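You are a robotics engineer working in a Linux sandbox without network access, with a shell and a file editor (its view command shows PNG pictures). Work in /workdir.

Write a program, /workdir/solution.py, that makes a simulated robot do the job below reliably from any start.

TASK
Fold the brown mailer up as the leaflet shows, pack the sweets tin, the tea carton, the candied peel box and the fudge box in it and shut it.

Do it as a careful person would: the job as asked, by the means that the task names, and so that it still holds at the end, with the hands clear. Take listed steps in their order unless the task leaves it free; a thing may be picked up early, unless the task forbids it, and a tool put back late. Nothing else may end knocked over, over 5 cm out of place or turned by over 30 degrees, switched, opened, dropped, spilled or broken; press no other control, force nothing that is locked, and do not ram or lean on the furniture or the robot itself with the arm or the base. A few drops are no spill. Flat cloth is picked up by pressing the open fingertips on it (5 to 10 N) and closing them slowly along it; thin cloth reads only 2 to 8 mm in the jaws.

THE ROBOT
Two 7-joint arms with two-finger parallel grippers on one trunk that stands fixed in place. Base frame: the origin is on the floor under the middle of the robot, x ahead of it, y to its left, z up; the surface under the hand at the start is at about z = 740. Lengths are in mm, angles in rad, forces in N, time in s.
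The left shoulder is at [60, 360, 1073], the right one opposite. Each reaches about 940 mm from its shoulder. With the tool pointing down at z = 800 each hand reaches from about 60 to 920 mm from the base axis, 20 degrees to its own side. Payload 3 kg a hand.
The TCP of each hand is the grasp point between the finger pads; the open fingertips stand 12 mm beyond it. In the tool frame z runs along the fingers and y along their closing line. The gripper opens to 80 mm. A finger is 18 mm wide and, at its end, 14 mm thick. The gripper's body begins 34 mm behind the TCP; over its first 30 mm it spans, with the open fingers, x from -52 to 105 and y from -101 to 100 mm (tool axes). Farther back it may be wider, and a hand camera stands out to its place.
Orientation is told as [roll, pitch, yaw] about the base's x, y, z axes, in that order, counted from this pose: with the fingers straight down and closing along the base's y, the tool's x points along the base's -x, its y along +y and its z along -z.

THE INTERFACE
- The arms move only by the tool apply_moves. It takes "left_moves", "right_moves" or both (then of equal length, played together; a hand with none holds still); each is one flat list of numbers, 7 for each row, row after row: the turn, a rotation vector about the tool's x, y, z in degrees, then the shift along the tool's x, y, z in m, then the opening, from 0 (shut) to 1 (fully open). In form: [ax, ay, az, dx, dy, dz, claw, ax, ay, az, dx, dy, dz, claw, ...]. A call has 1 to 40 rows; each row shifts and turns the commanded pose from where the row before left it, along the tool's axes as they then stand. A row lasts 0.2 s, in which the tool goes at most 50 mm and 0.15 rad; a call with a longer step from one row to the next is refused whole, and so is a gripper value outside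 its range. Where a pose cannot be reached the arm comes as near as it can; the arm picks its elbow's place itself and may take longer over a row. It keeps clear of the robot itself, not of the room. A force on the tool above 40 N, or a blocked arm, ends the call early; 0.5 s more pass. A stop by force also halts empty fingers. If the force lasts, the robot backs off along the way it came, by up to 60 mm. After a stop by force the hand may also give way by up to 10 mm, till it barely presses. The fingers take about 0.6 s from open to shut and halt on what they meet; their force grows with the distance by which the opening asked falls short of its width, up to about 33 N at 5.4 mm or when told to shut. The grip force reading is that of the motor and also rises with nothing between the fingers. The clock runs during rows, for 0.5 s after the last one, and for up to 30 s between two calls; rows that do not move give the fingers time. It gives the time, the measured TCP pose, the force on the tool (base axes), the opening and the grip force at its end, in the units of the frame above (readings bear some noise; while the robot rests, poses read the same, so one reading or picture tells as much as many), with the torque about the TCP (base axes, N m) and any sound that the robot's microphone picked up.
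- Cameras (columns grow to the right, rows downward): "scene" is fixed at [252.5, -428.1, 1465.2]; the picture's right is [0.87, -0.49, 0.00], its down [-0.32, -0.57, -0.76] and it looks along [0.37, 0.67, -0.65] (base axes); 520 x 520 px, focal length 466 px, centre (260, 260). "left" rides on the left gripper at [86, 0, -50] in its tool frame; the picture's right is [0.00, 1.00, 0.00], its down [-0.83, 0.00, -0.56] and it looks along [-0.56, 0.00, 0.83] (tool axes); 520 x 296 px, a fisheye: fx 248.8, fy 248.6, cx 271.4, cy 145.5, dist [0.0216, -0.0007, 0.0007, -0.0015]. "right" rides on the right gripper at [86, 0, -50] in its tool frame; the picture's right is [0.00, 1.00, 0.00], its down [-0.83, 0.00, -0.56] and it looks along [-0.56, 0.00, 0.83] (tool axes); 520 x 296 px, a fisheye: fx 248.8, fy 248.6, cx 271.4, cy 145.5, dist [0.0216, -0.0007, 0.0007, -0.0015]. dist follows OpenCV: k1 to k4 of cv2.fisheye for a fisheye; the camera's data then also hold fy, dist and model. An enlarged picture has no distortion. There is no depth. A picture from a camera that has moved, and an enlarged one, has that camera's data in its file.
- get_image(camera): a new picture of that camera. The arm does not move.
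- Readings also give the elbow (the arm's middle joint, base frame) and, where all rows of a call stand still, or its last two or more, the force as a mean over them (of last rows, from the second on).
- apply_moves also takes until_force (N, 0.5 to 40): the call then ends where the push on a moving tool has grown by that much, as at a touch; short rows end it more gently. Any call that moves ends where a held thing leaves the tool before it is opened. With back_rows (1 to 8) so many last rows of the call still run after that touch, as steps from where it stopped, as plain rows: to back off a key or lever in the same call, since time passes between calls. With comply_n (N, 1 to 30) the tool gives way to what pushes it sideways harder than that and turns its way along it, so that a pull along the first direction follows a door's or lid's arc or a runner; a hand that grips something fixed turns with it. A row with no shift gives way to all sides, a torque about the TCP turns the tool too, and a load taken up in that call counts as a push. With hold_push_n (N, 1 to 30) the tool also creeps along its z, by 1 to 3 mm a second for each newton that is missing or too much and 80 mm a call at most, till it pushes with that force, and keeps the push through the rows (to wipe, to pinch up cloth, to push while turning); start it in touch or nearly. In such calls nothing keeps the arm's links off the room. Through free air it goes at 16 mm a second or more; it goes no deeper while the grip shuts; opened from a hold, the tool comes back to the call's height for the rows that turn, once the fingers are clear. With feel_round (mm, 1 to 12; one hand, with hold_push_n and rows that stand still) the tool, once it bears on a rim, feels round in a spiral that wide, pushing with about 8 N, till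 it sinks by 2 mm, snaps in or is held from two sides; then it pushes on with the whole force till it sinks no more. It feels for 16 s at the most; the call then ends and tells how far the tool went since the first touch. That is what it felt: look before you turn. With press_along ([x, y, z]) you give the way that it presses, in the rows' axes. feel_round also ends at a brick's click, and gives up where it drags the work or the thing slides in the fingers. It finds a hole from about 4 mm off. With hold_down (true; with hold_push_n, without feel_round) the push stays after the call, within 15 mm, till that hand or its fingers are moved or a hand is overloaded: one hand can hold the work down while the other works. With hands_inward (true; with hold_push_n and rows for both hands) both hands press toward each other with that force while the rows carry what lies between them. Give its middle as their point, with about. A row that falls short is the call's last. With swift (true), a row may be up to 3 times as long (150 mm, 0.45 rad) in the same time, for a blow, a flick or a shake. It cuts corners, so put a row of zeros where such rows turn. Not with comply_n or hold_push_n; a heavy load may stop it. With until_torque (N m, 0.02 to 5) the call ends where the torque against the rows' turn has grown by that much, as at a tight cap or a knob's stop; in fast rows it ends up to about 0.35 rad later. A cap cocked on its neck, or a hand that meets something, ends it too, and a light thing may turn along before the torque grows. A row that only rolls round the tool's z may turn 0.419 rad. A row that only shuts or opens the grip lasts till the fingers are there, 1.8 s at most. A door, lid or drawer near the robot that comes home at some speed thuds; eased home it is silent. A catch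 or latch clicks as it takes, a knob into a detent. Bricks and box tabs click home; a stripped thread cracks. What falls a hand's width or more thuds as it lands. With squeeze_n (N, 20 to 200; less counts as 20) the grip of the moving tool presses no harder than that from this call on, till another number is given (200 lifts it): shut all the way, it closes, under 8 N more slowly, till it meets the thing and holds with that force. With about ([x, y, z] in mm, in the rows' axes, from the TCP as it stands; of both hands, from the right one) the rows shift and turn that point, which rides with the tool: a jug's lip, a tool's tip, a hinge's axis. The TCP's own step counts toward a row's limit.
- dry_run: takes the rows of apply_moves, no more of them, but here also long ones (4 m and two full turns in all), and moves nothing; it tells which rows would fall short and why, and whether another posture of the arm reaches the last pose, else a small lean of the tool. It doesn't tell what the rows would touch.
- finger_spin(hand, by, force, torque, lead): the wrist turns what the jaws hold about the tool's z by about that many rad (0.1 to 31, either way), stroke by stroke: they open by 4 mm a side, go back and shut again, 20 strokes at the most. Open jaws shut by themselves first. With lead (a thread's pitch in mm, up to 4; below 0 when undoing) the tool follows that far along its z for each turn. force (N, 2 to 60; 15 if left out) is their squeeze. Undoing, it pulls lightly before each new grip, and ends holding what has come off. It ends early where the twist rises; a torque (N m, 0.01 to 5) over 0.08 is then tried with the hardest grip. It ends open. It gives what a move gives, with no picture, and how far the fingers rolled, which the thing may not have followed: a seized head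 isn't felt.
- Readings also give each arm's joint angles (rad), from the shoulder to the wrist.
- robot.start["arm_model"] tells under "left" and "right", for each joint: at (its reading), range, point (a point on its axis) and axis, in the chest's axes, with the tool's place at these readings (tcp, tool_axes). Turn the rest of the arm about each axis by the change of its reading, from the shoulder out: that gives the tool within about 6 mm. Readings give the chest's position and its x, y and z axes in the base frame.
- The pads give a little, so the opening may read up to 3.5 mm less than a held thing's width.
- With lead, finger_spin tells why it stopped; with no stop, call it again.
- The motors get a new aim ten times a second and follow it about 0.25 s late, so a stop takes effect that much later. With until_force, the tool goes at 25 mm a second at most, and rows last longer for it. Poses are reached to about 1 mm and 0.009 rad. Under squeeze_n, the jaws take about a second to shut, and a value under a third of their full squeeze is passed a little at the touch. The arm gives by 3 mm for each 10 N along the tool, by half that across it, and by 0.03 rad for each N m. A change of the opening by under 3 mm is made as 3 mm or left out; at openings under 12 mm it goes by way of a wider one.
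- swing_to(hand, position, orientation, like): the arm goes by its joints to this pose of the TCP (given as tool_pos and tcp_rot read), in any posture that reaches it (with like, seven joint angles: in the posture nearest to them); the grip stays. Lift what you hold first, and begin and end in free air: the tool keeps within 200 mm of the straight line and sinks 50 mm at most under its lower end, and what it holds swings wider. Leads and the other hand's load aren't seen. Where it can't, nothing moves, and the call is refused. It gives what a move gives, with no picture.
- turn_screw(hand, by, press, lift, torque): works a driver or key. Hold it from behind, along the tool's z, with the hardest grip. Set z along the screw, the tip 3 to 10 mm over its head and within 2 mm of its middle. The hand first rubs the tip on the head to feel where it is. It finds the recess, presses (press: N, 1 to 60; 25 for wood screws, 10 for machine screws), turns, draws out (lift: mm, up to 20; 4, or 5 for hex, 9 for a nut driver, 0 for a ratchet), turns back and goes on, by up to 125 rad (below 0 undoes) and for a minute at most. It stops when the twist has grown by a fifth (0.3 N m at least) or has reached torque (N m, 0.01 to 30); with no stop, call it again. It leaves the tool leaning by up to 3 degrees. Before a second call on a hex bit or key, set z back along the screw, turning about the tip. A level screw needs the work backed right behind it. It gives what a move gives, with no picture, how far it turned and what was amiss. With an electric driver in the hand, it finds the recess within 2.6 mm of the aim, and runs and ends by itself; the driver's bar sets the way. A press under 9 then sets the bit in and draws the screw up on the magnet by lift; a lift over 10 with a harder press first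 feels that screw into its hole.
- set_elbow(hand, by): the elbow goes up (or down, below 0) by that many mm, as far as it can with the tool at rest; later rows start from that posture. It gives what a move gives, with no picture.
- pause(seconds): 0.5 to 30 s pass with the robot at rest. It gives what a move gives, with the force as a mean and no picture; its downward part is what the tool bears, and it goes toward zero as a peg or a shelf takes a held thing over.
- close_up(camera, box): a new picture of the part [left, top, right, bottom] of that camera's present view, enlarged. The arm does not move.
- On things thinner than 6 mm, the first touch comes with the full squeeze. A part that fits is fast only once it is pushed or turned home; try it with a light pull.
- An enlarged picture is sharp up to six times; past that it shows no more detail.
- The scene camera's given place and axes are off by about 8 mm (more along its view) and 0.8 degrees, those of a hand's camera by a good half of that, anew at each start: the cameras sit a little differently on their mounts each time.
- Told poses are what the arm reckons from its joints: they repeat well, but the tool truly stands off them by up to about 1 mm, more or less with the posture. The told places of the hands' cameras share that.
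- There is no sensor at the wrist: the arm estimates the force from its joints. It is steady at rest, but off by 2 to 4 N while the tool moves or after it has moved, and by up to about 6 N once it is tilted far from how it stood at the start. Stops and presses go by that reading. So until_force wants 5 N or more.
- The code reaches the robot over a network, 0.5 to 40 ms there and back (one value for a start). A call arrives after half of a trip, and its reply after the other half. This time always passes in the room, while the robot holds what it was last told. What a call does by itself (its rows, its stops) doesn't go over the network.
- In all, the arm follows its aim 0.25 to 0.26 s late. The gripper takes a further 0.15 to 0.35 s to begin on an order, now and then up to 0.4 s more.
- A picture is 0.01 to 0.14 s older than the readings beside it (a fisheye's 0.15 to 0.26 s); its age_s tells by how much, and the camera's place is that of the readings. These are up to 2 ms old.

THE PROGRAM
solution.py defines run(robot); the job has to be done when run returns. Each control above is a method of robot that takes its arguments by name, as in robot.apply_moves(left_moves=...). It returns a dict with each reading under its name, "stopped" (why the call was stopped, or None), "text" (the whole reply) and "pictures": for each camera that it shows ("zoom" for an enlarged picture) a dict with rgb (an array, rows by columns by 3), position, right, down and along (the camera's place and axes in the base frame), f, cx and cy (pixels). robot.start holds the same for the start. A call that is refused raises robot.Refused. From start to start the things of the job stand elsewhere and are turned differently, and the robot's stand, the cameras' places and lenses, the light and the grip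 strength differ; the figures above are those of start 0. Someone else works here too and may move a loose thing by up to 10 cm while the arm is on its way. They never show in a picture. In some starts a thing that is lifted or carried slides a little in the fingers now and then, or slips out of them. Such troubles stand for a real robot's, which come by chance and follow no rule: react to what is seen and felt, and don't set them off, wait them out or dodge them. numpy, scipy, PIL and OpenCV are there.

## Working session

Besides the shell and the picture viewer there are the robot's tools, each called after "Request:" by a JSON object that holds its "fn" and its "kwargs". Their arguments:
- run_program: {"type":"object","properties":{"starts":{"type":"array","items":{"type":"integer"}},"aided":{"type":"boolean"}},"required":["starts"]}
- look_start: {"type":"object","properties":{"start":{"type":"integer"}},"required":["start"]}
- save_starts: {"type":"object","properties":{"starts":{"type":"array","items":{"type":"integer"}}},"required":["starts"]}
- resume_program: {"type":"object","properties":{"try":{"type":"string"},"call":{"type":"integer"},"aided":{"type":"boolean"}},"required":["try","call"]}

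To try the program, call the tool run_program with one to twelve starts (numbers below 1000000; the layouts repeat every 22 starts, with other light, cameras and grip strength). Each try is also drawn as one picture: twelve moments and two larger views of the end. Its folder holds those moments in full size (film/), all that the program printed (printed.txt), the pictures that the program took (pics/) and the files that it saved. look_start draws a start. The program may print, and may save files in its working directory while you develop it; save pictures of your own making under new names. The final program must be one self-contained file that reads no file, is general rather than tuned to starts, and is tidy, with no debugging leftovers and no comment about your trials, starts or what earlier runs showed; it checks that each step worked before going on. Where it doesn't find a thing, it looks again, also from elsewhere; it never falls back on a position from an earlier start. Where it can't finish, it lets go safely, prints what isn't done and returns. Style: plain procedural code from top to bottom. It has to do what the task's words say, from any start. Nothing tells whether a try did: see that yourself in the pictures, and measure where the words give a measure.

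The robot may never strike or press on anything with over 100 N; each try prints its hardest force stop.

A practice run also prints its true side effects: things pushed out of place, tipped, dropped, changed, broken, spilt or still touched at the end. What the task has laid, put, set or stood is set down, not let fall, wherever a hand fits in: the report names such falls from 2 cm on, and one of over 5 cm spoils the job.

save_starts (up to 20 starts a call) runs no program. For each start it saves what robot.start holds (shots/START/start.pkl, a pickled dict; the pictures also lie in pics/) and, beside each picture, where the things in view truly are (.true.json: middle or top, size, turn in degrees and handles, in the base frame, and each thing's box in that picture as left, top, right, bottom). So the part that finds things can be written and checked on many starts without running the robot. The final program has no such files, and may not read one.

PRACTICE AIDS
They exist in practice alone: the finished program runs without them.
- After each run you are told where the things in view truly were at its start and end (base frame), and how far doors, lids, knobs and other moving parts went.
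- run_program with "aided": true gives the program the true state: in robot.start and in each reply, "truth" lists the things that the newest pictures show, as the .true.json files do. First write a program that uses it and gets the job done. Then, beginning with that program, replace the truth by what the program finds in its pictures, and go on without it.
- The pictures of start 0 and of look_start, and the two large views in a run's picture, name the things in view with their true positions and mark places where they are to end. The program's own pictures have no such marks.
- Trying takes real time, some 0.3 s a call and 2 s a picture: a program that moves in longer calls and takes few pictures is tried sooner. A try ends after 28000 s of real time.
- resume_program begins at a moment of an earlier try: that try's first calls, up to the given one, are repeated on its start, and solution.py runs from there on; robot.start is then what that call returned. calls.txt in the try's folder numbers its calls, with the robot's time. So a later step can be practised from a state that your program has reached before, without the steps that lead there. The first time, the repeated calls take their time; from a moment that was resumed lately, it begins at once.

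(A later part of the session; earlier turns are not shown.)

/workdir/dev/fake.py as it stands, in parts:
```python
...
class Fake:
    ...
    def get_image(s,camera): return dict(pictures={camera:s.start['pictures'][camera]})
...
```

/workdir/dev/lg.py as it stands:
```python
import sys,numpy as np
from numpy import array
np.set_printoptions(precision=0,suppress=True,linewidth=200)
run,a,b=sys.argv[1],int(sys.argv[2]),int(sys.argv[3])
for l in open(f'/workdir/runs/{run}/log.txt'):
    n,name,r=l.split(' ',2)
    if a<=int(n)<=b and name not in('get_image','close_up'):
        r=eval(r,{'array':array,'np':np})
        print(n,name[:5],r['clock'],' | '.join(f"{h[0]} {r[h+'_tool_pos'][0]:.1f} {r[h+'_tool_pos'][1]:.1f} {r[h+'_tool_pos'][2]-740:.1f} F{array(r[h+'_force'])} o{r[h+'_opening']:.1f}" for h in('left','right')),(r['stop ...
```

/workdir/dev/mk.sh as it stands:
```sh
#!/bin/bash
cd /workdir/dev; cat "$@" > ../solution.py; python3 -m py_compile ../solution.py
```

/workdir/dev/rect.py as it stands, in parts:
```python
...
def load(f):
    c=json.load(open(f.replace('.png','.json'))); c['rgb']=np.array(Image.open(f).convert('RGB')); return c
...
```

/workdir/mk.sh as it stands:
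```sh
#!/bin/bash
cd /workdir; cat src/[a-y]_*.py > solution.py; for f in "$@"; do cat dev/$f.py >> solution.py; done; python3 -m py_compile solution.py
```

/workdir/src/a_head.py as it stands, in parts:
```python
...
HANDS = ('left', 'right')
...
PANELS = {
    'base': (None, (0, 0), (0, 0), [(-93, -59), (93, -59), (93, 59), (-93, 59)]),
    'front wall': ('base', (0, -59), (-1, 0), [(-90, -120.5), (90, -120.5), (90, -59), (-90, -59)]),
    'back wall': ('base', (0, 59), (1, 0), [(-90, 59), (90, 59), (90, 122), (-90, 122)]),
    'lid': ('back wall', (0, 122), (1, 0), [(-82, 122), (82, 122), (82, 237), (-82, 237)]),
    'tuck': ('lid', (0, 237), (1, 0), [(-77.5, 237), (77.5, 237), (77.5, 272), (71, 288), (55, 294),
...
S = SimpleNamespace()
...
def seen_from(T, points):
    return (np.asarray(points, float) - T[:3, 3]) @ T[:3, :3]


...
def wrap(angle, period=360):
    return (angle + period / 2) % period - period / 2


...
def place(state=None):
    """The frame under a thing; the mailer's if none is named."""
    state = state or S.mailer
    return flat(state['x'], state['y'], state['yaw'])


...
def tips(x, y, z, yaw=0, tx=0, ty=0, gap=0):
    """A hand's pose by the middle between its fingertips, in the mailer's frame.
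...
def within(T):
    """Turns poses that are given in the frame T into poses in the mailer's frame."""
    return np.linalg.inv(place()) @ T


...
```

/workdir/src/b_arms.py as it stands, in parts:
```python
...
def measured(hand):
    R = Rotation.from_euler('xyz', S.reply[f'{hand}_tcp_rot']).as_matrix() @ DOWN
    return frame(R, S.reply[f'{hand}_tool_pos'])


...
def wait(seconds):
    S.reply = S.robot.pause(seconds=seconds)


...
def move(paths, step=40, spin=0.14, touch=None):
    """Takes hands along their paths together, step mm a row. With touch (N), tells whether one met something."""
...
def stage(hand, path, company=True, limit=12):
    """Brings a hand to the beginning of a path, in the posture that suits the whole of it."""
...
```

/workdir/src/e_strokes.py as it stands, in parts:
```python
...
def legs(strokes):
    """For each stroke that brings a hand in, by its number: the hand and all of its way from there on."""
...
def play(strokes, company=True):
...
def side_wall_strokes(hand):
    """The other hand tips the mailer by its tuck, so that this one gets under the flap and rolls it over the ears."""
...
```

```bash
cd /workdir; ls dev; cat runs/075_start3/printed.txt | head -70; ls runs/075_start3/film runs/075_start3/pics | head -80
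```

```text
aid.py
arm.py
col.py
common.py
e1.py
e10.py
e11.py
e12.py
e13.py
e14.py
e15.py
e16.py
e17.py
e18.py
e2.py
e3.py
e4.py
e5.py
e6.py
e7.py
e8.py
e9.py
f1.py
f10.py
f11.py
f12.py
f2.py
f3.py
f4.py
f5.py
f6.py
f7.py
f8.py
f9.py
fake.py
g1.py
g2.py
g3.py
g4.py
geo.py
items.py
jl.py
k1.py
k2.py
kin.py
lay.py
lg.py
lib0.py
m1.py
m2.py
m3.py
mk.sh
ops.py
ops2.py
ops3.py
ops4.py
p1.py
p2.py
p3.py
rect.py
t0.py
tail0.py
top.py
top2.py
v1.py
v10.py
v11.py
v2.py
v3.py
v4.py
v5.py
v6.py
v7.py
v8.py
v9.py
wall.py
[13] survey (481.7,257.3,-77.6)   | off -0.6,-1.2,0.4 {'swe': (398, 614, 36), 'tea': (526, 605, 99), 'can': (636, 610, 125), 'fud': (609, 476, 103)}
-- 0 at call 13
   STOP 19 apply_moves stopped in row 4 (left hand): the force on the tool passed its limit at 40 N (the readings
While moving the mailer: stopped in row 4 (left hand): the force on the tool passed its limit at 40 N (the readings are from after the stop).
[31 t=44] q0.83 (481.0,256.7,-77.3)    | off -0.9,-0.8,-0.3
[49 t=73] q0.81 (398.2,264.6,-77.4)    | off -0.7,-0.6,0.6
[71 t=120] q0.78 (406.2,267.2,-76.9) fw=81 lfe=-10 rfe=-11   | off -1.4,-0.5,0.1
-- 1 at call 71
[104 t=192] q0.80 (401.4,267.4,-75.6) fw=82 lfe=-12 rfe=-12 bw=77   | off -1.5,-0.2,0.4
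-- 2 at call 104
[117 t=216] q0.80 (480.2,226.3,-107.9) fw=83 lfe=-12 rfe=-12 bw=73   | off -1.0,-1.1,0.1
[140 t=259] q0.79 (488.3,223.5,-110.1) fw=76 lfe=86 rfe=-12 bw=70 lbe=75   | off -1.2,-1.2,-0.1
-- 3 at call 140
[162 t=306] q0.77 (490.5,223.0,-109.6) fw=78 lfe=87 rfe=83 bw=69 lbe=75 rbe=76   | off -0.7,-0.8,-0.6
-- 4 at call 162
   STOP 175 apply_moves stopped in row 5 (left hand): the force on the tool passed its limit at 49 N (the readings
While rolling the left side wall over: stopped in row 5 (left hand): the force on the tool passed its limit at 49 N (the readings are from after the stop).
[188 t=351] q0.73 (479.8,221.1,-110.3) fw=81 lfe=86 rfe=83 bw=77 lbe=75 rbe=76 low=48 lwt=44   | off -1.9,-0.9,-0.3 liw!8 lwt!38
   STOP 201 apply_moves stopped in row 6 (left hand): the force on the tool passed its limit at 49 N (the readings
While rolling the left side wall over: stopped in row 6 (left hand): the force on the tool passed its limit at 49 N (the readings are from after the stop).
[214 t=394] q0.72 (459.6,223.7,-111.0) fw=84 lfe=86 rfe=83 bw=77 lbe=74 rbe=76 low=49 lwt=49   | off -1.1,-1.9,-0.0 liw!11 lwt!45
   STOP 227 apply_moves stopped in row 5 (left hand): the force on the tool passed its limit at 49 N (the readings
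While rolling the left side wall over: stopped in row 5 (left hand): the force on the tool passed its limit at 49 N (the readings are from after the stop).
[240 t=436] q0.72 (440.0,227.1,-112.1) fw=84 lfe=86 rfe=83 bw=77 lbe=75 rbe=76 low=48 lwt=52   | off -1.6,-1.8,-0.1 liw!11 lwt!46
   STOP 253 apply_moves stopped in row 5 (left hand): the force on the tool passed its limit at 51 N (the readings
While rolling the left side wall over: stopped in row 5 (left hand): the force on the tool passed its limit at 51 N (the readings are from after the stop).
[266 t=478] q0.69 (420.1,231.9,-112.9) fw=84 lfe=86 rfe=83 bw=77 lbe=75 rbe=76 low=48 lwt=56   | off -1.4,-1.6,0.1 liw!12 lwt!47
Stopped, as rolling the left side wall over did not work. Not done: rolling the left side wall over, rolling the right side wall over, packing the goods, folding the left wing, folding the right wing, folding the tuck, shutting the lid.
real 1068 cpu 53 clock 483.7
runs/075_start3/film:
00_0s.png
01_24s.png
02_50s.png
03_67s.png
04_92s.png
05_127s.png
06_168s.png
07_214s.png
08_271s.png
09_320s.png
10_399s.png
11_484s.png

runs/075_start3/pics:
000_left.json
000_left.png
000_right.json
000_right.png
000_scene.json
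000_scene.png
007_left.json
007_left.png
008_right.json
008_right.png
013_left.json
013_left.png
014_right.json
014_right.png
015_zoom.json
015_zoom.png
036_left.json
036_left.png
037_right.json
037_right.png
038_zoom.json
038_zoom.png
059_left.json
059_left.png
060_right.json
060_right.png
061_zoom.json
061_zoom.png
087_left.json
087_left.png
088_right.json
088_right.png
089_zoom.json
089_zoom.png
127_left.json
127_left.png
128_right.json
128_right.png
129_zoom.json
129_zoom.png
142_left.json
142_left.png
143_right.json
143_right.png
144_zoom.json
144_zoom.png
168_left.json
168_left.png
169_right.json
169_right.png
170_zoom.json
170_zoom.png
193_left.json
193_left.png
194_right.json
194_right.png
195_zoom.json
195_zoom.png
221_left.json
221_left.png
222_right.json
222_right.png
223_zoom.json
223_zoom.png
249_left.json
```

```bash
cd /workdir; python3 dev/lg.py 075_start3 162 190; echo; python3 dev/lg.py 075_start2 150 200 | head -60; grep -n "def roll\|def side" -A45 dev/ops3.py dev/ops4.py dev/ops2.py | head -150
```

```text
163 swing 311.8 l 504.6 453.7 272.0 F[-0.  0.  1.] o79.9 | r 601.6 106.7 263.0 F[-2. -1.  3.] o79.9  
164 apply 313.1 l 504.4 453.8 271.9 F[-0.  0.  1.] o79.9 | r 601.6 106.6 262.8 F[-4.  0.  2.] o70.0  
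165 apply 314.0 l 504.2 453.6 272.1 F[ 0.  0. -0.] o79.9 | r 603.8 132.1 209.7 F[-2.  0.  2.] o70.0  
166 apply 316.7 l 504.5 453.8 271.9 F[ 1. -0. -1.] o79.9 | r 530.5 158.5 224.5 F[-3. -0.  3.] o2.7  
167 swing 319.9 l 563.6 450.8 156.5 F[ 1.  2. -0.] o79.9 | r 530.4 158.6 224.6 F[-3.  0.  1.] o2.7  
168 apply 321.8 l 563.6 450.9 156.6 F[ 0.  2. -0.] o0.0 | r 530.4 158.6 224.5 F[-4.  0.  1.] o2.7  
169 apply 323.1 l 563.4 450.4 156.9 F[ 0.  1. -0.] o0.0 | r 507.2 90.7 229.1 F[-3. -2.  7.] o2.7  
170 apply 324.4 l 561.0 445.0 77.2 F[1. 0. 0.] o0.0 | r 507.2 91.0 229.2 F[-3.  0.  6.] o2.7  
171 apply 325.3 l 556.3 432.1 77.2 F[2. 3. 0.] o0.0 | r 507.2 91.1 229.2 F[-3.  0.  5.] o2.7  
172 apply 327.5 l 549.6 412.0 73.8 F[2. 4. 0.] o0.0 | r 530.8 156.9 227.5 F[-6. -6. 10.] o2.9  
173 apply 330.2 l 526.6 349.5 100.5 F[ 1. -0. -0.] o43.4 | r 530.5 158.3 225.9 F[-2. -3.  7.] o2.9  
174 apply 332.5 l 516.2 315.9 80.8 F[3. 6. 6.] o42.3 | r 530.5 157.8 225.6 F[-2. -4.  6.] o2.9  
175 apply 333.9 l 514.9 309.9 79.5 F[3. 0. 3.] o43.6 | r 531.5 156.5 225.5 F[-1. -1.  3.] o2.9 stopped in row 5 (left hand):  
176 apply 335.9 l 515.1 309.9 80.3 F[2. 1. 2.] o43.9 | r 531.1 156.9 225.5 F[-2. -2.  3.] o2.9  
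177 apply 337.2 l 514.9 310.2 137.5 F[ 0. -1. -1.] o44.3 | r 531.4 157.3 225.1 F[-0. -0.  1.] o2.7  
178 apply 338.5 l 515.0 310.2 137.4 F[ 0. -1. -0.] o44.3 | r 531.4 157.3 225.1 F[-0. -0.  1.] o23.8  
179 apply 339.8 l 515.1 310.2 137.3 F[ 0. -1. -0.] o44.3 | r 522.3 132.8 278.2 F[-2. -1.  1.] o23.8  
180 apply 341.7 l 515.3 310.0 216.5 F[ 1.  0. -1.] o44.3 | r 522.0 133.1 278.6 F[-2. -0.  2.] o23.8  
181 swing 345.2 l 497.3 458.7 240.0 F[-0.  2.  1.] o44.3 | r 522.0 133.2 278.5 F[-3.  0.  1.] o23.8  
182 apply 346.6 l 497.4 458.6 240.0 F[-1.  2.  1.] o79.9 | r 522.1 133.1 278.5 F[-3.  0.  2.] o23.8  
183 swing 348.2 l 497.3 458.5 240.2 F[-0.  2.  0.] o79.9 | r 398.8 20.5 271.3 F[-3. -0.  1.] o23.8  
184 apply 349.9 l 497.2 458.8 240.3 F[-0.  2.  0.] o79.9 | r 398.8 20.6 271.5 F[-3. -1.  2.] o79.7  
185 pause 351.0 l 497.2 458.8 240.3 F[-0.  2.  0.] o79.9 | r 398.8 20.6 271.5 F[-3. -1.  2.] o79.7  
189 swing 356.4 l 497.4 458.8 240.4 F[1. 2. 0.] o79.9 | r 563.8 112.8 272.3 F[-3.  0.  2.] o79.7  
190 apply 357.6 l 497.1 458.8 240.4 F[1. 2. 0.] o79.9 | r 563.6 112.7 272.2 F[-4. -0.  2.] o69.7  

150 apply 297.6 l 484.1 366.2 240.7 F[-1.  2.  0.] o79.6 | r 489.0 -82.2 271.8 F[ 1. -1.  0.] o79.6  
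151 pause 298.7 l 484.1 366.2 240.7 F[-1.  2.  0.] o79.6 | r 489.0 -82.2 271.8 F[ 1. -1.  0.] o79.6  
155 swing 304.4 l 484.0 366.2 240.8 F[-1.  2.  2.] o79.6 | r 594.8 63.4 277.7 F[ 2. -2.  1.] o79.6  
156 apply 305.8 l 484.1 366.0 240.7 F[-1.  2.  2.] o79.6 | r 595.3 63.1 277.9 F[ 2. -3.  1.] o69.7  
157 apply 306.7 l 484.0 366.1 240.8 F[-1.  1.  1.] o79.6 | r 593.2 89.0 223.9 F[ 0. -1.  0.] o69.7  
158 apply 308.6 l 484.1 366.1 240.7 F[-2. -1.  1.] o79.6 | r 581.1 89.1 224.1 F[2. 1. 1.] o2.5  
159 swing 311.8 l 517.3 376.1 156.6 F[-1.  2.  2.] o79.6 | r 581.1 89.1 224.2 F[2. 1. 1.] o2.5  
160 apply 313.7 l 517.3 376.2 156.6 F[-1.  2.  2.] o0.0 | r 581.1 89.1 224.1 F[2. 1. 1.] o2.5  
161 apply 314.8 l 517.2 376.0 156.5 F[-1.  0.  1.] o0.0 | r 580.6 17.6 227.7 F[ 1. -0.  0.] o2.8  
162 apply 316.2 l 517.4 369.6 76.4 F[-0.  0.  2.] o0.0 | r 580.5 17.1 228.0 F[ 0. -1.  1.] o2.5  
163 apply 317.1 l 516.9 355.0 76.5 F[-1. -0.  0.] o0.0 | r 580.6 17.3 227.9 F[ 1. -0.  0.] o2.5  
164 apply 319.2 l 517.2 333.9 73.1 F[-2.  1.  2.] o0.0 | r 581.3 88.5 224.1 F[ 2. -2.  0.] o2.8  
165 apply 322.0 l 516.5 267.3 99.6 F[0. 1. 1.] o43.9 | r 581.3 88.5 224.1 F[ 1. -1.  1.] o2.5  
166 apply 324.3 l 515.7 231.3 78.2 F[-1. -0.  1.] o43.9 | r 581.2 88.4 224.2 F[ 1. -0.  1.] o2.5  
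167 apply 326.2 l 515.5 226.4 38.6 F[1. 0. 1.] o43.9 | r 581.3 88.6 224.2 F[ 1. -0.  1.] o2.5  
168 apply 328.1 l 515.5 224.3 40.3 F[-1.  3.  2.] o11.3 | r 581.3 88.2 223.9 F[-0. -2.  0.] o2.8  
169 apply 332.3 l 516.0 226.0 41.0 F[-0.  2.  3.] o11.0 | r 581.2 88.4 223.9 F[-0. -1. -2.] o2.8  click, click
170 apply 335.2 l 515.2 226.4 122.3 F[-1.  0.  1.] o30.1 | r 581.0 88.7 224.4 F[-0. -1. -0.] o2.8  
171 apply 337.1 l 515.7 226.2 121.8 F[0. 0. 1.] o30.1 | r 580.5 61.4 282.5 F[ 1. -1. -0.] o39.8  
172 apply 338.3 l 515.8 226.5 201.3 F[0. 2. 0.] o30.1 | r 581.4 61.6 283.4 F[ 0. -2.  0.] o39.8  
173 swing 342.1 l 475.3 362.6 240.7 F[0. 1. 2.] o30.1 | r 581.0 61.6 283.6 F[ 0. -2.  0.] o39.8  
174 apply 343.7 l 475.3 362.7 240.7 F[0. 1. 2.] o79.8 | r 581.0 61.6 283.5 F[ 0. -2.  0.] o39.8  
175 swing 345.4 l 475.3 362.3 240.6 F[-1. -0.  2.] o79.8 | r 480.0 -85.8 271.6 F[2. 1. 1.] o39.8  
176 apply 346.7 l 475.3 362.7 240.7 F[-1.  0.  1.] o79.8 | r 480.1 -85.6 271.7 F[2. 1. 1.] o79.8  
177 pause 347.7 l 475.3 362.7 240.7 F[-1.  0.  1.] o79.8 | r 480.1 -85.6 271.7 F[2. 1. 1.] o79.8  
181 swing 353.0 l 475.4 362.9 240.6 F[-2.  0.  1.] o79.8 | r 582.1 62.9 278.4 F[ 1. -2.  1.] o79.8  
182 apply 354.3 l 475.3 362.6 240.7 F[-2.  0.  1.] o79.8 | r 581.9 62.7 278.2 F[ 1. -2.  0.] o69.7  
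183 apply 355.2 l 475.0 362.5 240.8 F[-1. -1.  2.] o79.8 | r 581.1 87.6 225.0 F[ 1. -0.  1.] o69.7  
184 apply 357.4 l 475.3 362.6 240.7 F[-1. -1.  2.] o79.8 | r 579.3 87.7 223.7 F[ 2. -2.  1.] o2.5  
185 swing 360.5 l 516.5 375.3 156.1 F[-0. -1.  1.] o79.8 | r 579.0 87.7 223.9 F[ 2. -2.  1.] o2.5  
186 apply 362.2 l 516.5 375.3 156.1 F[-0. -1.  1.] o0.0 | r 579.1 87.8 223.8 F[ 2. -2.  1.] o2.5  
187 apply 363.3 l 516.3 375.2 156.1 F[-1. -0. -0.] o0.0 | r 578.2 16.4 228.3 F[ 1. -0.  2.] o2.8  
188 apply 364.7 l 515.8 369.5 76.7 F[-2. -1.  1.] o0.0 | r 578.3 16.3 228.1 F[ 1. -1.  2.] o2.5  
189 apply 365.6 l 516.4 354.1 77.0 F[-2.  0.  1.] o0.0 | r 578.4 16.4 228.0 F[ 2. -1.  1.] o2.8  
190 apply 367.7 l 515.1 333.4 73.0 F[-1.  0.  2.] o0.0 | r 579.1 86.9 224.1 F[ 0. -1. -0.] o2.8  
191 apply 370.5 l 514.3 267.5 100.4 F[-0.  1.  0.] o44.4 | r 578.9 87.2 224.4 F[ 1. -1. -0.] o2.5  
192 apply 372.8 l 514.1 229.9 78.1 F[-1.  0.  0.] o44.4 | r 578.9 87.2 224.4 F[ 1. -1. -0.] o2.5  
193 apply 374.7 l 513.8 225.7 38.8 F[ 0. -0.  1.] o44.4 | r 578.9 87.1 224.4 F[ 1. -2. -0.] o2.5  
194 apply 376.6 l 514.0 223.8 40.5 F[-2.  2.  4.] o11.5 | r 579.3 86.4 224.3 F[ 1. -4.  0.] o2.8  
195 apply 380.8 l 514.0 225.3 40.2 F[-0.  3.  2.] o11.3 | r 579.4 87.3 224.1 F[ 2. -2.  2.] o2.8  click, click
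196 apply 383.5 l 513.8 225.6 122.3 F[-0.  1.  0.] o30.1 | r 579.0 87.7 224.4 F[ 2. -1.  1.] o2.5  
197 apply 385.4 l 513.9 225.5 121.9 F[-0.  1.  0.] o30.1 | r 578.4 60.8 283.4 F[-0. -0.  0.] o39.6  
198 apply 386.6 l 513.6 225.7 201.8 F[ 0.  0. -0.] o30.1 | r 578.8 60.3 283.2 F[ 0. -2.  1.] o39.6  
199 swing 390.5 l 474.2 361.9 240.7 F[-2.  0.  1.] o30.1 | r 578.5 60.3 283.3 F[ 0. -1.  2.] o39.6  
200 apply 391.8 l 474.3 361.8 240.7 F[-2.  0.  1.] o79.8 | r 578.5 60.3 283.3 F[ 1. -1.  2.] o39.6  
dev/ops3.py:6:def side_paths(h):
dev/ops3.py-7-    s=SG[h]
dev/ops3.py-8-    A=lambda u,z,w=0,**k: side_pose(h,u,z,w,**k)
dev/ops3.py-9-    def arc(th,w=0,r=126,low=10,ty=15):
dev/ops3.py-10-        c,sn=cs(th); u=93+r*c+1.5*sn; z=1.5+r*sn
dev/ops3.py-11-        c2,s2=cs(ty); d=14+w/2
dev/ops3.py-12-        return (mp(s*(u+d*c2-low*s2),-8,z-d*s2-low*c2,0,0,s*ty),w)
dev/ops3.py-13-    def Pn(u,ty,cl=0,z=37):
dev/ops3.py-14-        c,sn=cs(ty)
dev/ops3.py-15-        return (mp(s*(u-9*sn),-8,z-9*c,0,0,s*ty),cl)
dev/ops3.py-16-    return A,arc,Pn
dev/ops3.py:17:def side_wall(h,pics=True):
dev/ops3.py-18-    H=OTHER[h]; s=SG[h]; A,arc,Pn=side_paths(h)
dev/ops3.py-19-    hold=hgrip(H,90,-2)
dev/ops3.py-20-    def c(tag):
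dev/ops3.py-21-        if pics: refresh()
dev/ops3.py-22-        st(tag)
dev/ops3.py-23-    rolled=about(hold,[-s*93,0,0],ry(-s*14))
dev/ops3.py-24-    stage(h,[A(232,120),A(234,18,ty=15)]+[arc(t) for t in (16,32,50)]+[arc(70,44,ty=8),A(109,88,44),A(64,60,44),Pn(89,8),Pn(89,-14)])
dev/ops3.py-25-    move(**{h:[A(232,120),A(232,120),A(234,18,ty=15)],H:[hold,rolled,rolled]},step=30); c('rolled')
dev/ops3.py-26-    move(**{h:[A(224,20,ty=15),arc(16)],H:[rolled,hold]},step=5); c('engaged')
dev/ops3.py-27-    move(**{h:[arc(t) for t in (24,32,40)]},step=12); st('40')
dev/ops3.py-28-    move(**{h:[arc(50,10),arc(60,25),arc(70,44,ty=8),arc(80,44,low=25,ty=0)]},step=12); c('80')
dev/ops3.py-29-    move(**{h:[A(109,88,44)]},step=12); c('raised')
dev/ops3.py-30-    move(**{h:[A(98,84,44),A(89,78,44)]},step=5); c('over1')
dev/ops3.py-31-    move(**{h:[A(80,70,44),A(72,66,44)]},step=5); c('over2')
dev/ops3.py-32-    move(**{h:[A(64,60,44),A(62,42,44)]},step=6); c('down')
dev/ops3.py-33-    move(**{h:[A(67.5,27,44)]},step=6); c('down2')
dev/ops3.py-34-    move(**{h:[Pn(84,-10,30)]*2}); st('a')
dev/ops3.py-35-    move(**{h:[Pn(88,-10,0)]*4}); c('b')
dev/ops3.py-36-    for ty in (8,0,-5,-10,-14):
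dev/ops3.py-37-        move(**{h:[Pn(89.5,ty)]*2}); c(f'{ty}')
dev/ops3.py-38-    move(**{h:[Pn(89.5,-14,30)]*3}); st('open')
dev/ops3.py-39-    move(**{h:[Pn(89.5,-5,30),A(89.5-15,90,30)]},step=20); c('away')
dev/ops3.py-40-def right_back(h,top=95):
dev/ops3.py-41-    x=SG[h]*30
dev/ops3.py-42-    def P(y,z,tx=0):
dev/ops3.py-43-        c,s=cs(tx); return mp(x,y+9*c,z-9*s,0,-tx)
dev/ops3.py-44-    C=lambda r,th: P(*hinge_pt(1,r,th),8)
dev/ops3.py-45-    p=[C(275,62),C(217,62),C(217,80),C(217,top),C(217,70),C(275,70)]; stage(h,p)
dev/ops3.py-46-    move(**{h:p[:4]},claw=0,step=25); refresh(); st('pushed')
dev/ops3.py-47-    move(**{h:p[4:]},step=25); refresh(); st('rel')
dev/ops3.py-48-def wing_pose(h,th,r=133,x=114,lean=40):
dev/ops3.py-49-    y,z=hinge_pt(1,r,th); return mp(SG[h]*x,y-1.5,z,SG[h]*90,0,SG[h]*lean)
dev/ops3.py-50-def prop_lid(H):
dev/ops3.py-51-    move(**{H:[G.cmd[H]]*2},claw=40)
dev/ops3.py-52-    move(**{H:[(back(H,60),60),(back(H,90,wing_pose(H,90)),80),(back(H,70,wing_pose(H,76)),80),(wing_pose(H,76),80),(wing_pose(H,91),12),(wing_pose(H,91),12)]},step=30); refresh(); st('propped')
dev/ops3.py:53:def side_finish(h):
dev/ops3.py-54-    H=OTHER[h]; s=SG[h]; A,arc,Pn=side_paths(h)
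dev/ops3.py-55-    def c(tag): refresh(); st(tag)
dev/ops3.py-56-    move(**{h:[A(64,60,44)]},step=6); c('down0')
dev/ops3.py-57-    prop_lid(H); snap(0,0,50,130)
dev/ops3.py-58-    move(**{h:[A(62,42,44)]},step=6); c('down')
dev/ops3.py-59-    move(**{h:[A(67.5,27,44)]},step=6); c('down2')
dev/ops3.py-60-    move(**{h:[Pn(84,-10,30)]*2}); st('a')
dev/ops3.py-61-    move(**{h:[Pn(88,-10,0)]*4}); c('b')
dev/ops3.py-62-    for ty in (8,0,-5,-10,-14):
dev/ops3.py-63-        move(**{h:[Pn(89.5,ty)]*2}); c(f'{ty}')
dev/ops3.py-64-    move(**{h:[Pn(89.5,-14,30)]*3}); st('open')
dev/ops3.py-65-    move(**{h:[Pn(89.5,-5,30),A(89.5-15,90,30)]},step=20); c('away')
dev/ops3.py-66-    move(**{H:[(G.cmd[H],50),(back(H,70),50)],h:mp(s*150,-8,200)},step=25); c('free'); snap(0,0,50,100)
dev/ops3.py-67-def front_ear_path(h,top=140):
dev/ops3.py-68-    s=SG[h]
dev/ops3.py-69-    def P(al):
dev/ops3.py-70-        w=np.interp(al,(0,70),(0.1,80))
dev/ops3.py-71-        return (ear_touch(s,-1,al,np.interp(al,(-45,20,90,top),(86,90,88,84)),np.interp(al,(20,60),(45,42)),30,90,10,10,w),w)
dev/ops3.py-72-    return [(back(h,70,P(-48)[0]),0),P(-48)],[P(a) for a in np.linspace(-30,top,11)],[P(a) for a in np.linspace(top-15,70,4)]+[back(h,70,P(70)[0])]
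dev/ops3.py-73-def crease(h='right',top=58):
dev/ops3.py-74-    H=OTHER[h]
dev/ops3.py-75-    hold=lambda dz,dy=0: press_pose(H,SG[H]*55,137,dz,dy,18)
dev/ops3.py-76-    move(**{H:[hold(100),hold(5)]},claw=80,step=40)
dev/ops3.py-77-    move(**{H:[hold(-5,-2)]},step=3); st('press')
dev/ops3.py-78-    f=lambda th: about(fgrip(h,np.interp(th,(0,40,60),(90,76,74))),[0,59,1.5],rx(-th))
dev/ops3.py-79-    move(**{h:[f(t) for t in np.linspace(10,top,6)]},step=15); st('raised')
dev/ops3.py-80-    G.r=G.robot.pause(seconds=3)
dev/ops3.py-81-    move(**{h:[f(t) for t in np.linspace(top-10,0,6)]},step=15); st('lowered')
dev/ops3.py-82-    let_go(h)
dev/ops3.py-83-    move(**{h:[flap_hold(h,110),flap_hold(h,5)]},step=35)
dev/ops3.py-84-    move(**{h:flap_hold(h,-5)},step=3); st('hold2')
dev/ops3.py-85-    move(**{H:[hold(3),press_pose(H,-60,120,50,0,18),press_pose(H,-60,120,130,0,5)]},step=15); refresh(); st('free')
dev/ops3.py-86-def tgrip(h,th=90,dz=0,pitch=0,lean=25,r=212):
dev/ops3.py-87-    y,z=hinge_pt(1,r,th); c,s=cs(th)
dev/ops3.py-88-    return mp(SG[h]*42,y-1.5*s,z+dz,SG[h]*90,th-90+pitch,SG[h]*lean)
dev/ops3.py-89-def take_tuck(h,th=72):
dev/ops3.py-90-    p=[back(h,60,tgrip(h,th,0,90-th-8)),tgrip(h,th,0,90-th-8),tgrip(h,th),tgrip(h)]; stage(h,p)
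dev/ops3.py-91-    move(**{h:p[:2]},claw=70,step=30)
dev/ops3.py-92-    move(**{h:[(tgrip(h,90,0,0),6),(tgrip(h,90,0,0),0),(tgrip(h,90,0,0),0),(tgrip(h,90,0,0),0)]},step=20); refresh(); st('tuck')
dev/ops3.py:93:def side_wall(h,pics=True):
dev/ops3.py-94-    H=OTHER[h]; s=SG[h]; A,arc,Pn=side_paths(h)
dev/ops3.py-95-    hold=tgrip(H)
dev/ops3.py-96-    def c(tag):
dev/ops3.py-97-        if pics: refresh()
dev/ops3.py-98-        st(tag)
dev/ops3.py-99-    rolled=about(hold,[-s*93,0,0],ry(-s*14))
dev/ops3.py-100-    stage(h,[A(232,120),A(234,18,ty=15)]+[arc(t) for t in (16,32,50)]+[arc(70,44,ty=8),A(109,88,44),A(64,60,44),Pn(89,8),Pn(89,-14)])
dev/ops3.py-101-    move(**{h:[A(232,120),A(232,120),A(234,18,ty=15)],H:[hold,rolled,rolled]},step=30); c('rolled'); snap(0,0,100,130)
dev/ops3.py-102-    move(**{h:[A(224,20,ty=15),arc(16)],H:[rolled,hold]},step=5); c('engaged')
dev/ops3.py-103-    move(**{h:[arc(t) for t in (24,32,40)]},step=12); st('40')
dev/ops3.py-104-    move(**{h:[arc(50,10),arc(60,25),arc(70,44,ty=8),arc(80,44,low=25,ty=0)]},step=12); c('80')
dev/ops3.py-105-    move(**{h:[A(109,88,44)]},step=12); c('raised')
dev/ops3.py-106-    move(**{h:[A(98,84,44),A(89,78,44)]},step=5); c('over1')
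dev/ops3.py-107-    move(**{h:[A(80,70,44),A(72,66,44)]},step=5); c('over2'); snap(0,0,100,130)
dev/ops3.py-108-    move(**{h:[A(64,60,44),A(62,42,44)]},step=6); c('down')
dev/ops3.py-109-    move(**{h:[A(67.5,27,44)]},step=6); c('down2')
dev/ops3.py-110-    move(**{h:[Pn(84,-10,30)]*2}); st('a')
dev/ops3.py-111-    move(**{h:[Pn(88,-10,0)]*4}); c('b')
dev/ops3.py-112-    for ty in (8,0,-5,-10,-14):
dev/ops3.py-113-        move(**{h:[Pn(89.5,ty)]*2}); c(f'{ty}')
dev/ops3.py-114-    move(**{h:[Pn(89.5,-14,30)]*3}); st('open')
dev/ops3.py-115-    move(**{h:[Pn(89.5,-5,30),A(89.5-15,90,30)]},step=20); c('away'); snap(0,0,100,130)
dev/ops3.py-116-def hand_over(h):
dev/ops3.py-117-    """h takes the tuck from the other hand"""
dev/ops3.py-118-    H=OTHER[h]; p=[back(h,70,tgrip(h)),tgrip(h)]
dev/ops3.py-119-    stage(h,p+[about(tgrip(h),[SG[h]*93,0,0],ry(SG[h]*18))])
dev/ops3.py-120-    move(**{h:p},claw=40,step=30)
dev/ops3.py-121-    move(**{h:[p[1]]*2},claw=0)
dev/ops3.py-122-    move(**{H:[G.cmd[H]]*2},claw=40)
dev/ops3.py-123-    move(**{H:[back(H,70),shift(back(H,70),SG[H]*80,-40,0)]},step=35); refresh(); st('handed')
dev/ops3.py:124:def side_wall(h,pics=True):
dev/ops3.py-125-    H=OTHER[h]; s=SG[h]; A,arc,Pn=side_paths(h)
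dev/ops3.py-126-    hold=tgrip(H)
dev/ops3.py-127-    def c(tag):
dev/ops3.py-128-        if pics: refresh()
dev/ops3.py-129-        st(tag)
dev/ops3.py-130-    def face(u,z,w=0,low=22,ty=15):
dev/ops3.py-131-        c2,s2=cs(ty); d=14+w/2
dev/ops3.py-132-        return (mp(s*(u+d*c2-low*s2),-8,z-d*s2-low*c2,0,0,s*ty),w)
dev/ops3.py-133-    roll=lambda a: about(hold,[-s*93,0,0],ry(-s*a))
dev/ops3.py-134-    stage(h,[face(228,170),face(222,90),arc(42),arc(70,44,ty=8),A(109,88,44),A(64,60,44),Pn(89,8),Pn(89,-8)])
dev/ops3.py-135-    move(**{h:[face(228,170),face(222,90)],H:[roll(18),roll(18)]},step=25); c('rolled'); snap(0,0,100,130)
dev/ops3.py-136-    move(**{h:[face(207,90)]},step=8); c('touch')
dev/ops3.py-137-    move(**{h:[face(199,88),face(186,86)],H:[roll(9),hold]},step=10); c('engaged')
dev/ops3.py-138-    move(**{h:[arc(50,10,low=16),arc(60,25),arc(70,44,ty=8),arc(80,44,low=25,ty=0)]},step=12); c('80')
dev/ops3.py-139-    move(**{h:[A(109,88,44)]},step=12); c('raised')
dev/ops3.py-140-    move(**{h:[A(98,84,44),A(89,78,44),A(80,70,44),A(72,66,44)]},step=6); c('over2'); snap(0,0,100,130)
dev/ops3.py-141-    move(**{h:[A(64,60,44),A(62,42,44),A(67.5,27,44)]},step=8); c('down2')
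dev/ops3.py-142-    move(**{h:[Pn(84,-10,30)]*2+[Pn(88,-10,0)]*4}); c('b')
dev/ops3.py-143-    for ty in (8,0,-5,-10):
dev/ops3.py-144-        move(**{h:[Pn(89.5,ty)]*2}); c(f'{ty}')
dev/ops3.py-145-    move(**{h:[Pn(89.5,-10,30)]*3}); st('open')
dev/ops3.py-146-    move(**{h:[Pn(89.5,-5,30),A(89.5-15,90,30)]},step=20); c('away'); snap(0,0,100,130)
dev/ops3.py-147-ITEMS={'tea carton':(76,46,20),'sweets tin':(70,46,20),'candied peel box':(76,44,19),'fudge box':(72,44,20)}
dev/ops3.py-148-LEAN=16
dev/ops3.py-149-def item_grip(I,name):
dev/ops3.py-150-    """I: item frame (origin under its middle, y along it)"""
dev/ops3.py-151-    R=rx(LEAN)@rz(90)@R0
dev/ops3.py-152-    return I@T_of(R,np.array([0,0,ITEMS[name][2]-10])-12*R[:,2])
dev/ops3.py-153-def pack(name,k,h='left'):
dev/ops3.py-154-    t=truth(name); c=t['centre']; s=1 if k%2==0 else -1; w=ITEMS[name][1]
dev/ops3.py-155-    floor=3+20*(k//2)
```

View /workdir/runs/075_start3/film.png

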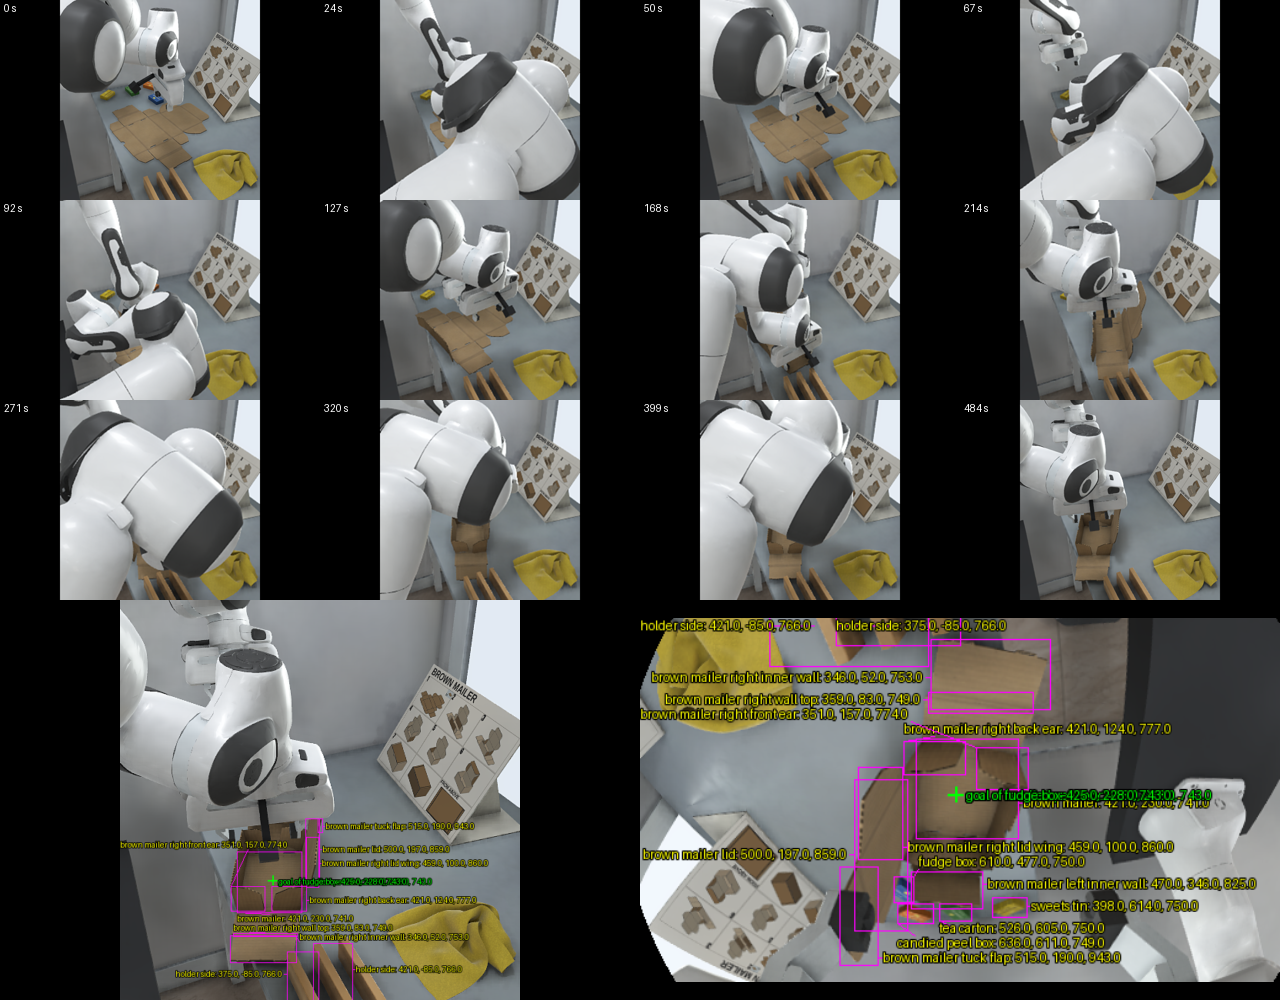

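```bash
cd /workdir; grep -n "def refresh" -A8 dev/*.py | head -30; grep -n "def st(" -A12 dev/*.py | head -30; grep -n "def snap" -A10 dev/*.py | head -24; sed -n 160,166p runs/075_start3/calls.txt; cat dev/m3.py | head -30
```

```text
dev/ops.py:139:def refresh():
dev/ops.py-140-    G.r['truth']=G.robot.get_image(camera='scene').get('truth',[])
dev/ops.py-141-def unfold():
dev/ops.py-142-    T=G.cmd['left'].copy(); T[0,3]=max(T[0,3],450); T[1,3]=min(T[1,3],380)
dev/ops.py-143-    move(left=T,step=45)
dev/ops.py-144-def byaw(): return np.degrees(np.arctan2(G.B[1,0],G.B[0,0]))
dev/ops.py-145-def drag(h,x,y,yaw):
dev/ops.py-146-    g=lambda dz=0: wall_grip(h,SG[h]*40,90,15,42,dz)
dev/ops.py-147-    move(**{h:[(back(h,60,g()),50),(g(),50)]},step=30)
--
dev/ops2.py:58:def refresh():
dev/ops2.py-59-    G.r['truth']=G.robot.get_image(camera='scene').get('truth',[])
dev/ops2.py-60-def fold_frame(s,d,wall,al):
dev/ops2.py-61-    """frame of an ear (side s, d=+1 back, -1 front): origin, along, up, outward normal"""
dev/ops2.py-62-    c,sn=cs(wall); upv=np.array([0,d*c,sn]); out=np.array([0,d*sn,-c]); ca,sa=cs(al); ex=np.array([s,0,0.])
dev/ops2.py-63-    return np.array([s*90,d*59,1.5]), ca*ex-sa*out, upv, sa*ex+ca*out
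dev/ops2.py-64-def ear_touch(s,d,al,wall,rho,z,yaw,lean,side,w):
dev/ops2.py-65-    R=rz(s*yaw)@rx(lean)@ry(-s*side)@rz(90)@R0
dev/ops2.py-66-    o,e,u,n=fold_frame(s,d,wall,al)
dev/lib0.py:84:def st(tag='', keys=None):
dev/lib0.py-85-    r = G.r; s = f"[{tag}] t={r['clock']}"
dev/lib0.py-86-    for h in ('left','right'):
dev/lib0.py-87-        if tip(h)[2]<230 or h in getattr(G,'show',()): s += f" |{h[0]} {tip(h)} F{np.round(G.B[:3,:3].T@np.array(r[h+'_force'])).astype(int)} o{r[h+'_opening']:.1f}/{r[h+'_gripper_force']:.0f}"
dev/lib0.py-88-    a = angles(); a.update(derived())
dev/lib0.py-89-    s += ' '+' '.join(f"{''.join(w[0] for w in k.split())}={v:.0f}" for k,v in a.items() if abs(v)>0.4)
dev/lib0.py-90-    m = truth('brown mailer')
dev/lib0.py-91-    if m: s += f" M{(np.linalg.inv(G.B)@(m['centre']+[1]))[:3]} {m['yaw']:.0f}/{m['tilt']}"
dev/lib0.py-92-    print(s)
dev/lib0.py-93-def setB(x,y,yaw): G.B = T_of(rz(yaw), [x,y,740])
dev/lib0.py-94-def proj(c,P):
dev/lib0.py-95-    d=np.array(P)-np.array(c['position']); return c['f']*(d@c['right'])/(d@c['along'])+c['cx'], c['f']*(d@c['down'])/(d@c['along'])+c['cy']
dev/lib0.py-96-G.ims=[]
dev/lib0.py:97:def snap(x=0,y=0,z=30,w=90):
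dev/lib0.py-98-    sc = G.sc; u,v = proj(sc,(G.B@[x,y,z,1])[:3])
dev/lib0.py-99-    u=np.clip(u,w,520-w); v=np.clip(v,w,520-w)
dev/lib0.py-100-    G.ims.append(G.robot.close_up(camera='scene', box=[int(u-w),int(v-w),int(u+w),int(v+w)])['pictures']['zoom']['rgb'])
dev/lib0.py-101-def sheet(name="sheet.png", n=3):
dev/lib0.py-102-    ims=list(G.ims)
dev/lib0.py-103-    while len(ims)%n: ims.append(np.zeros_like(ims[0]))
dev/lib0.py-104-    Image.fromarray(np.vstack([np.hstack(ims[i:i+n]) for i in range(0,len(ims),n)])).save(name)
dev/lib0.py-105-def cs(a): return np.cos(np.radians(a)), np.sin(np.radians(a))
dev/lib0.py-106-def dry(**paths):
dev/lib0.py-107-    args={}
160 306.5 s get_image
161 306.5 s get_image
162 306.6 s close_up
163 311.8 s swing_to
164 313.1 s apply_moves
165 314.0 s apply_moves
166 316.7 s apply_moves
def main(robot):
    begin(robot); S.mailer = true_mailer(); h='right'
    def tr():
        robot.get_image(camera=h); return spot(true_mailer())
    P=lambda z,gap=80: tips(0,40,z,90,gap=gap)
    stage('left',[tips(-250,-50,300,-90,gap=80)])
    for z,d,gap in ((0,(60,0,0),80),(0,(0,0,25),80),(1.5,(-60,0,-25),80),(-3,(60,30,25),80),(0,(-60,-30,-25),0)):
        stage(h,[P(60,gap),P(0,gap)]); move({h:[P(6,gap)]},25); move({h:[P(z,gap)]},3); f0=S.reply[h+'_force']
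        a=spot(S.mailer); b=a+d
        move({h:[moved(within(flat(*w)),P(z,gap)) for w in glide(a,b,6)]},12,0.08); f1=S.reply[h+'_force']
        move({h:[shifted(here(h),z=120)]},30); c=tr(); print(z,d,'got',c-a,np.array(f0),np.array(f1)); S.mailer=true_mailer()
```

```bash
cd /workdir; cat > dev/res.py <<'EOF'

def restore(robot, run, call):
    number, state = pickle.loads(pickle.load(open(f'/workdir/runs/{run}/shots.pkl', 'rb'))['states'][call])
    begin0 = dict(working='left', holding=None, packed=[], piles={1: 3, -1: 3}, clicks=0)
    vars(S).update(begin0); vars(S).update(state); S.robot = robot; robot.n = call; wait(0.5)
    return number
def ab(name): return ''.join(w[0] for w in name.split())
def st(tag='', cams=('scene',), only=None):
    S.robot.fresh = {}
    for c in cams: S.robot.get_image(camera=c)
    T = S.robot.fresh; s = f"[{tag} {S.robot.n}]"
    for h in HANDS:
        M = within(measured(h)); p = M[:3, 3] + 12 * M[:3, 2]
        if p[2] < 235: s += f" {h[0]}{p.round().astype(int)} F{np.round(place()[:3,:3].T @ S.reply[h+'_force']).astype(int)} o{S.reply[h+'_opening']:.1f} |"
    for k, v in T.items():
        c = k[13:].replace('lid wing', 'wing').replace('tuck flap', 'tuck')
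        if 'now' in v and c in PANELS and abs(v['now']) > 1.5 and (not only or any(o in c for o in only)): s += f" {ab(c)}={v['now']:.0f}"
    if 'brown mailer' in T:
        t = T['brown mailer']; d = seen_from(place(), t['centre']); s += f" M({d[0]:.1f},{d[1]:.1f},{wrap(t['yaw'] - S.mailer['yaw']):.1f})" + (f" tilt {t['tilt']}" if t['tilt'] else '')
    print(' '.join(s.split()), S.reply.get('heard') or '')
def play_each(strokes, show=None, **k):
    ways = legs(strokes)
    for i, stroke in enumerate(strokes):
        try:
            if not stroke.step: stage(*ways[i], True)
            else: play([stroke])
        except Trouble as t:
            st(f'{i} trouble', **k); raise
        if show is None or i in show: st(i, **k)
EOF
cat > dev/s1.py <<'EOF'

def main(robot):
    restore(robot, '075_start3', 162); st('start')
    strokes = side_wall_strokes('left')
    play_each(strokes[:11], (1, 2, 4, 6, 7, 8, 9, 10))
    ast = lambda x, z: tips(-(x + 22), -8, z, gap=44)
    for x, z in ((68, 63), (64, 60), (63.5, 56), (63, 52)):
        move({'left': [ast(x, z)]}, 4, touch=15); st((x, z), ('scene', 'right'))
EOF
./mk.sh tail0 res s1; python3 - <<'EOF'
import sys; sys.path.insert(0,'/workdir')
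EOF
```

```text
(no output)
```

Request:
{"fn": "resume_program", "kwargs": {"try": "075_start3", "call": 162, "aided": true}}

```text
start 3: the program ran to its end; ended at 311 s after 4 calls; force stops 1, the hardest at 40 N; side effects: none; picture: runs/076_start3/film.png
truly, at the start (base frame, mm): brown mailer middle [483.0, 257.0, 741.0], turned -78.0 degrees; sweets tin middle [398.0, 614.0, 750.0], turned 36.0 degrees; brown mailer inside top [487.0, 257.0, 743.0], turned -78.0 degrees; tea carton middle [526.0, 605.0, 750.0], turned -81.0 degrees; candied peel box middle [636.0, 611.0, 749.0], turned 126.0 degrees; fudge box middle [610.0, 477.0, 750.0], turned 104.0 degrees; brown mailer right wall top middle [517.0, 100.0, 741.0], turned to 0.0 degrees (shut 90.0, open 0.0); brown mailer right inner wall middle [524.0, 67.0, 741.0], turned to 0.0 degrees (shut 90.0, open 0.0); brown mailer right outer wall middle [509.0, 135.0, 741.0], turned to -0.0 degrees (shut 90.0, open 0.0); brown mailer right front ear middle [420.0, 124.0, 741.0], turned to -0.0 degrees (shut 90.0, open 0.0); holder side middle [467.0, -85.0, 766.0], turned -90.0 degrees; holder side middle [421.0, -85.0, 766.0], turned -90.0 degrees; brown mailer right back ear middle [595.0, 162.0, 741.0], turned to 0.0 degrees (shut 90.0, open 0.0); brown mailer left inner wall middle [441.0, 446.0, 741.0], turned to 0.0 degrees (shut 90.0, open 0.0); holder side middle [375.0, -85.0, 766.0], turned -90.0 degrees; brown mailer left wall top middle [448.0, 413.0, 741.0], turned to 0.0 degrees (shut 90.0, open 0.0)
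truly, at the end (base frame, mm): brown mailer middle [491.0, 222.0, 741.0], turned -109.0 degrees; sweets tin middle [398.0, 614.0, 750.0], turned 36.0 degrees; brown mailer inside top [495.0, 220.0, 743.0], turned -109.0 degrees; tea carton middle [526.0, 605.0, 750.0], turned -81.0 degrees; candied peel box middle [636.0, 611.0, 749.0], turned 126.0 degrees; fudge box middle [610.0, 477.0, 750.0], turned 104.0 degrees; brown mailer tuck flap middle [618.0, 177.0, 933.0], turned to 0.5 degrees (shut 90.0, open 0.0); brown mailer right lid wing middle [554.0, 88.0, 854.0], turned to 0.0 degrees (shut 90.0, open 0.0); brown mailer lid middle [589.0, 187.0, 853.0], turned to 0.3 degrees (shut 90.0, open 0.0); brown mailer left lid wing middle [624.0, 286.0, 854.0], turned to 0.4 degrees (shut 90.0, open 0.0); brown mailer right back ear middle [503.0, 115.0, 779.0], turned to 75.1 degrees (shut 90.0, open 0.0); brown mailer back wall middle [558.0, 198.0, 771.0], turned to 68.2 degrees (shut 90.0, open 0.0); brown mailer left front ear middle [484.0, 321.0, 777.0], turned to 86.3 degrees (shut 90.0, open 0.0); brown mailer left inner wall middle [556.0, 405.0, 742.0], turned to 0.1 degrees (shut 90.0, open 0.0); brown mailer left wall top middle [544.0, 372.0, 742.0], turned to -0.1 degrees (shut 90.0, open 0.0); brown mailer left back ear middle [567.0, 297.0, 779.0], turned to 74.6 degrees (shut 90.0, open 0.0)
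truly, parts that move: brown mailer right wall top turns from 90 (shut) to 0 (open) degrees: 0 at the start, -0.3 to 0 on the way, -0.1 at the end; brown mailer right inner wall turns from 90 (shut) to 0 (open) degrees: 0 at the start, -0.1 to 0.3 on the way, 0.1 at the end; brown mailer right outer wall turns from 90 (shut) to 0 (open) degrees: -0 at the start, -0.1 to 0.7 on the way, 0 at the end; brown mailer right front ear turns from 90 (shut) to 0 (open) degrees: -0 at the start, -22.8 to 142.6 on the way, 81.9 at the end; brown mailer right back ear turns from 90 (shut) to 0 (open) degrees: 0 at the start, -4.4 to 131.2 on the way, 75.1 at the end; brown mailer left inner wall turns from 90 (shut) to 0 (open) degrees: 0 at the start, 0 to 0.2 on the way, 0.1 at the end; brown mailer left wall top turns from 90 (shut) to 0 (open) degrees: 0 at the start, -0.2 to 0.1 on the way, -0.1 at the end; brown mailer left outer wall turns from 90 (shut) to 0 (open) degrees: -0 at the start, -0 to 0.8 on the way, 0 at the end
[start 164] rfe=82 lfe=86 rbe=75 M(0.7,0.8,0.6) 
Traceback (most recent call last):
  File "solution.py", line 1884, in run
    try: globals().get('main', _run)(spy)
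         ~~~~~~~~~~~~~~~~~~~~~~~~~~~^^^^^
  File "solution.py", line 1921, in main
    play_each(strokes[:11], (1, 2, 4, 6, 7, 8, 9, 10))
    ~~~~~~~~~^^^^^^^^^^^^^^^^^^^^^^^^^^^^^^^^^^^^^^^^^
  File "solution.py", line 1913, in play_each
    else: play([stroke])
          ~~~~^^^^^^^^^^
  File "solution.py", line 929, in play
    ways = legs(strokes)
  File "solution.py", line 924, in legs
    latest[hand][1].extend(path)
    ~~~~~~^^^^^^
KeyError: 'right'

real 7 cpu 1 clock 311.0
```

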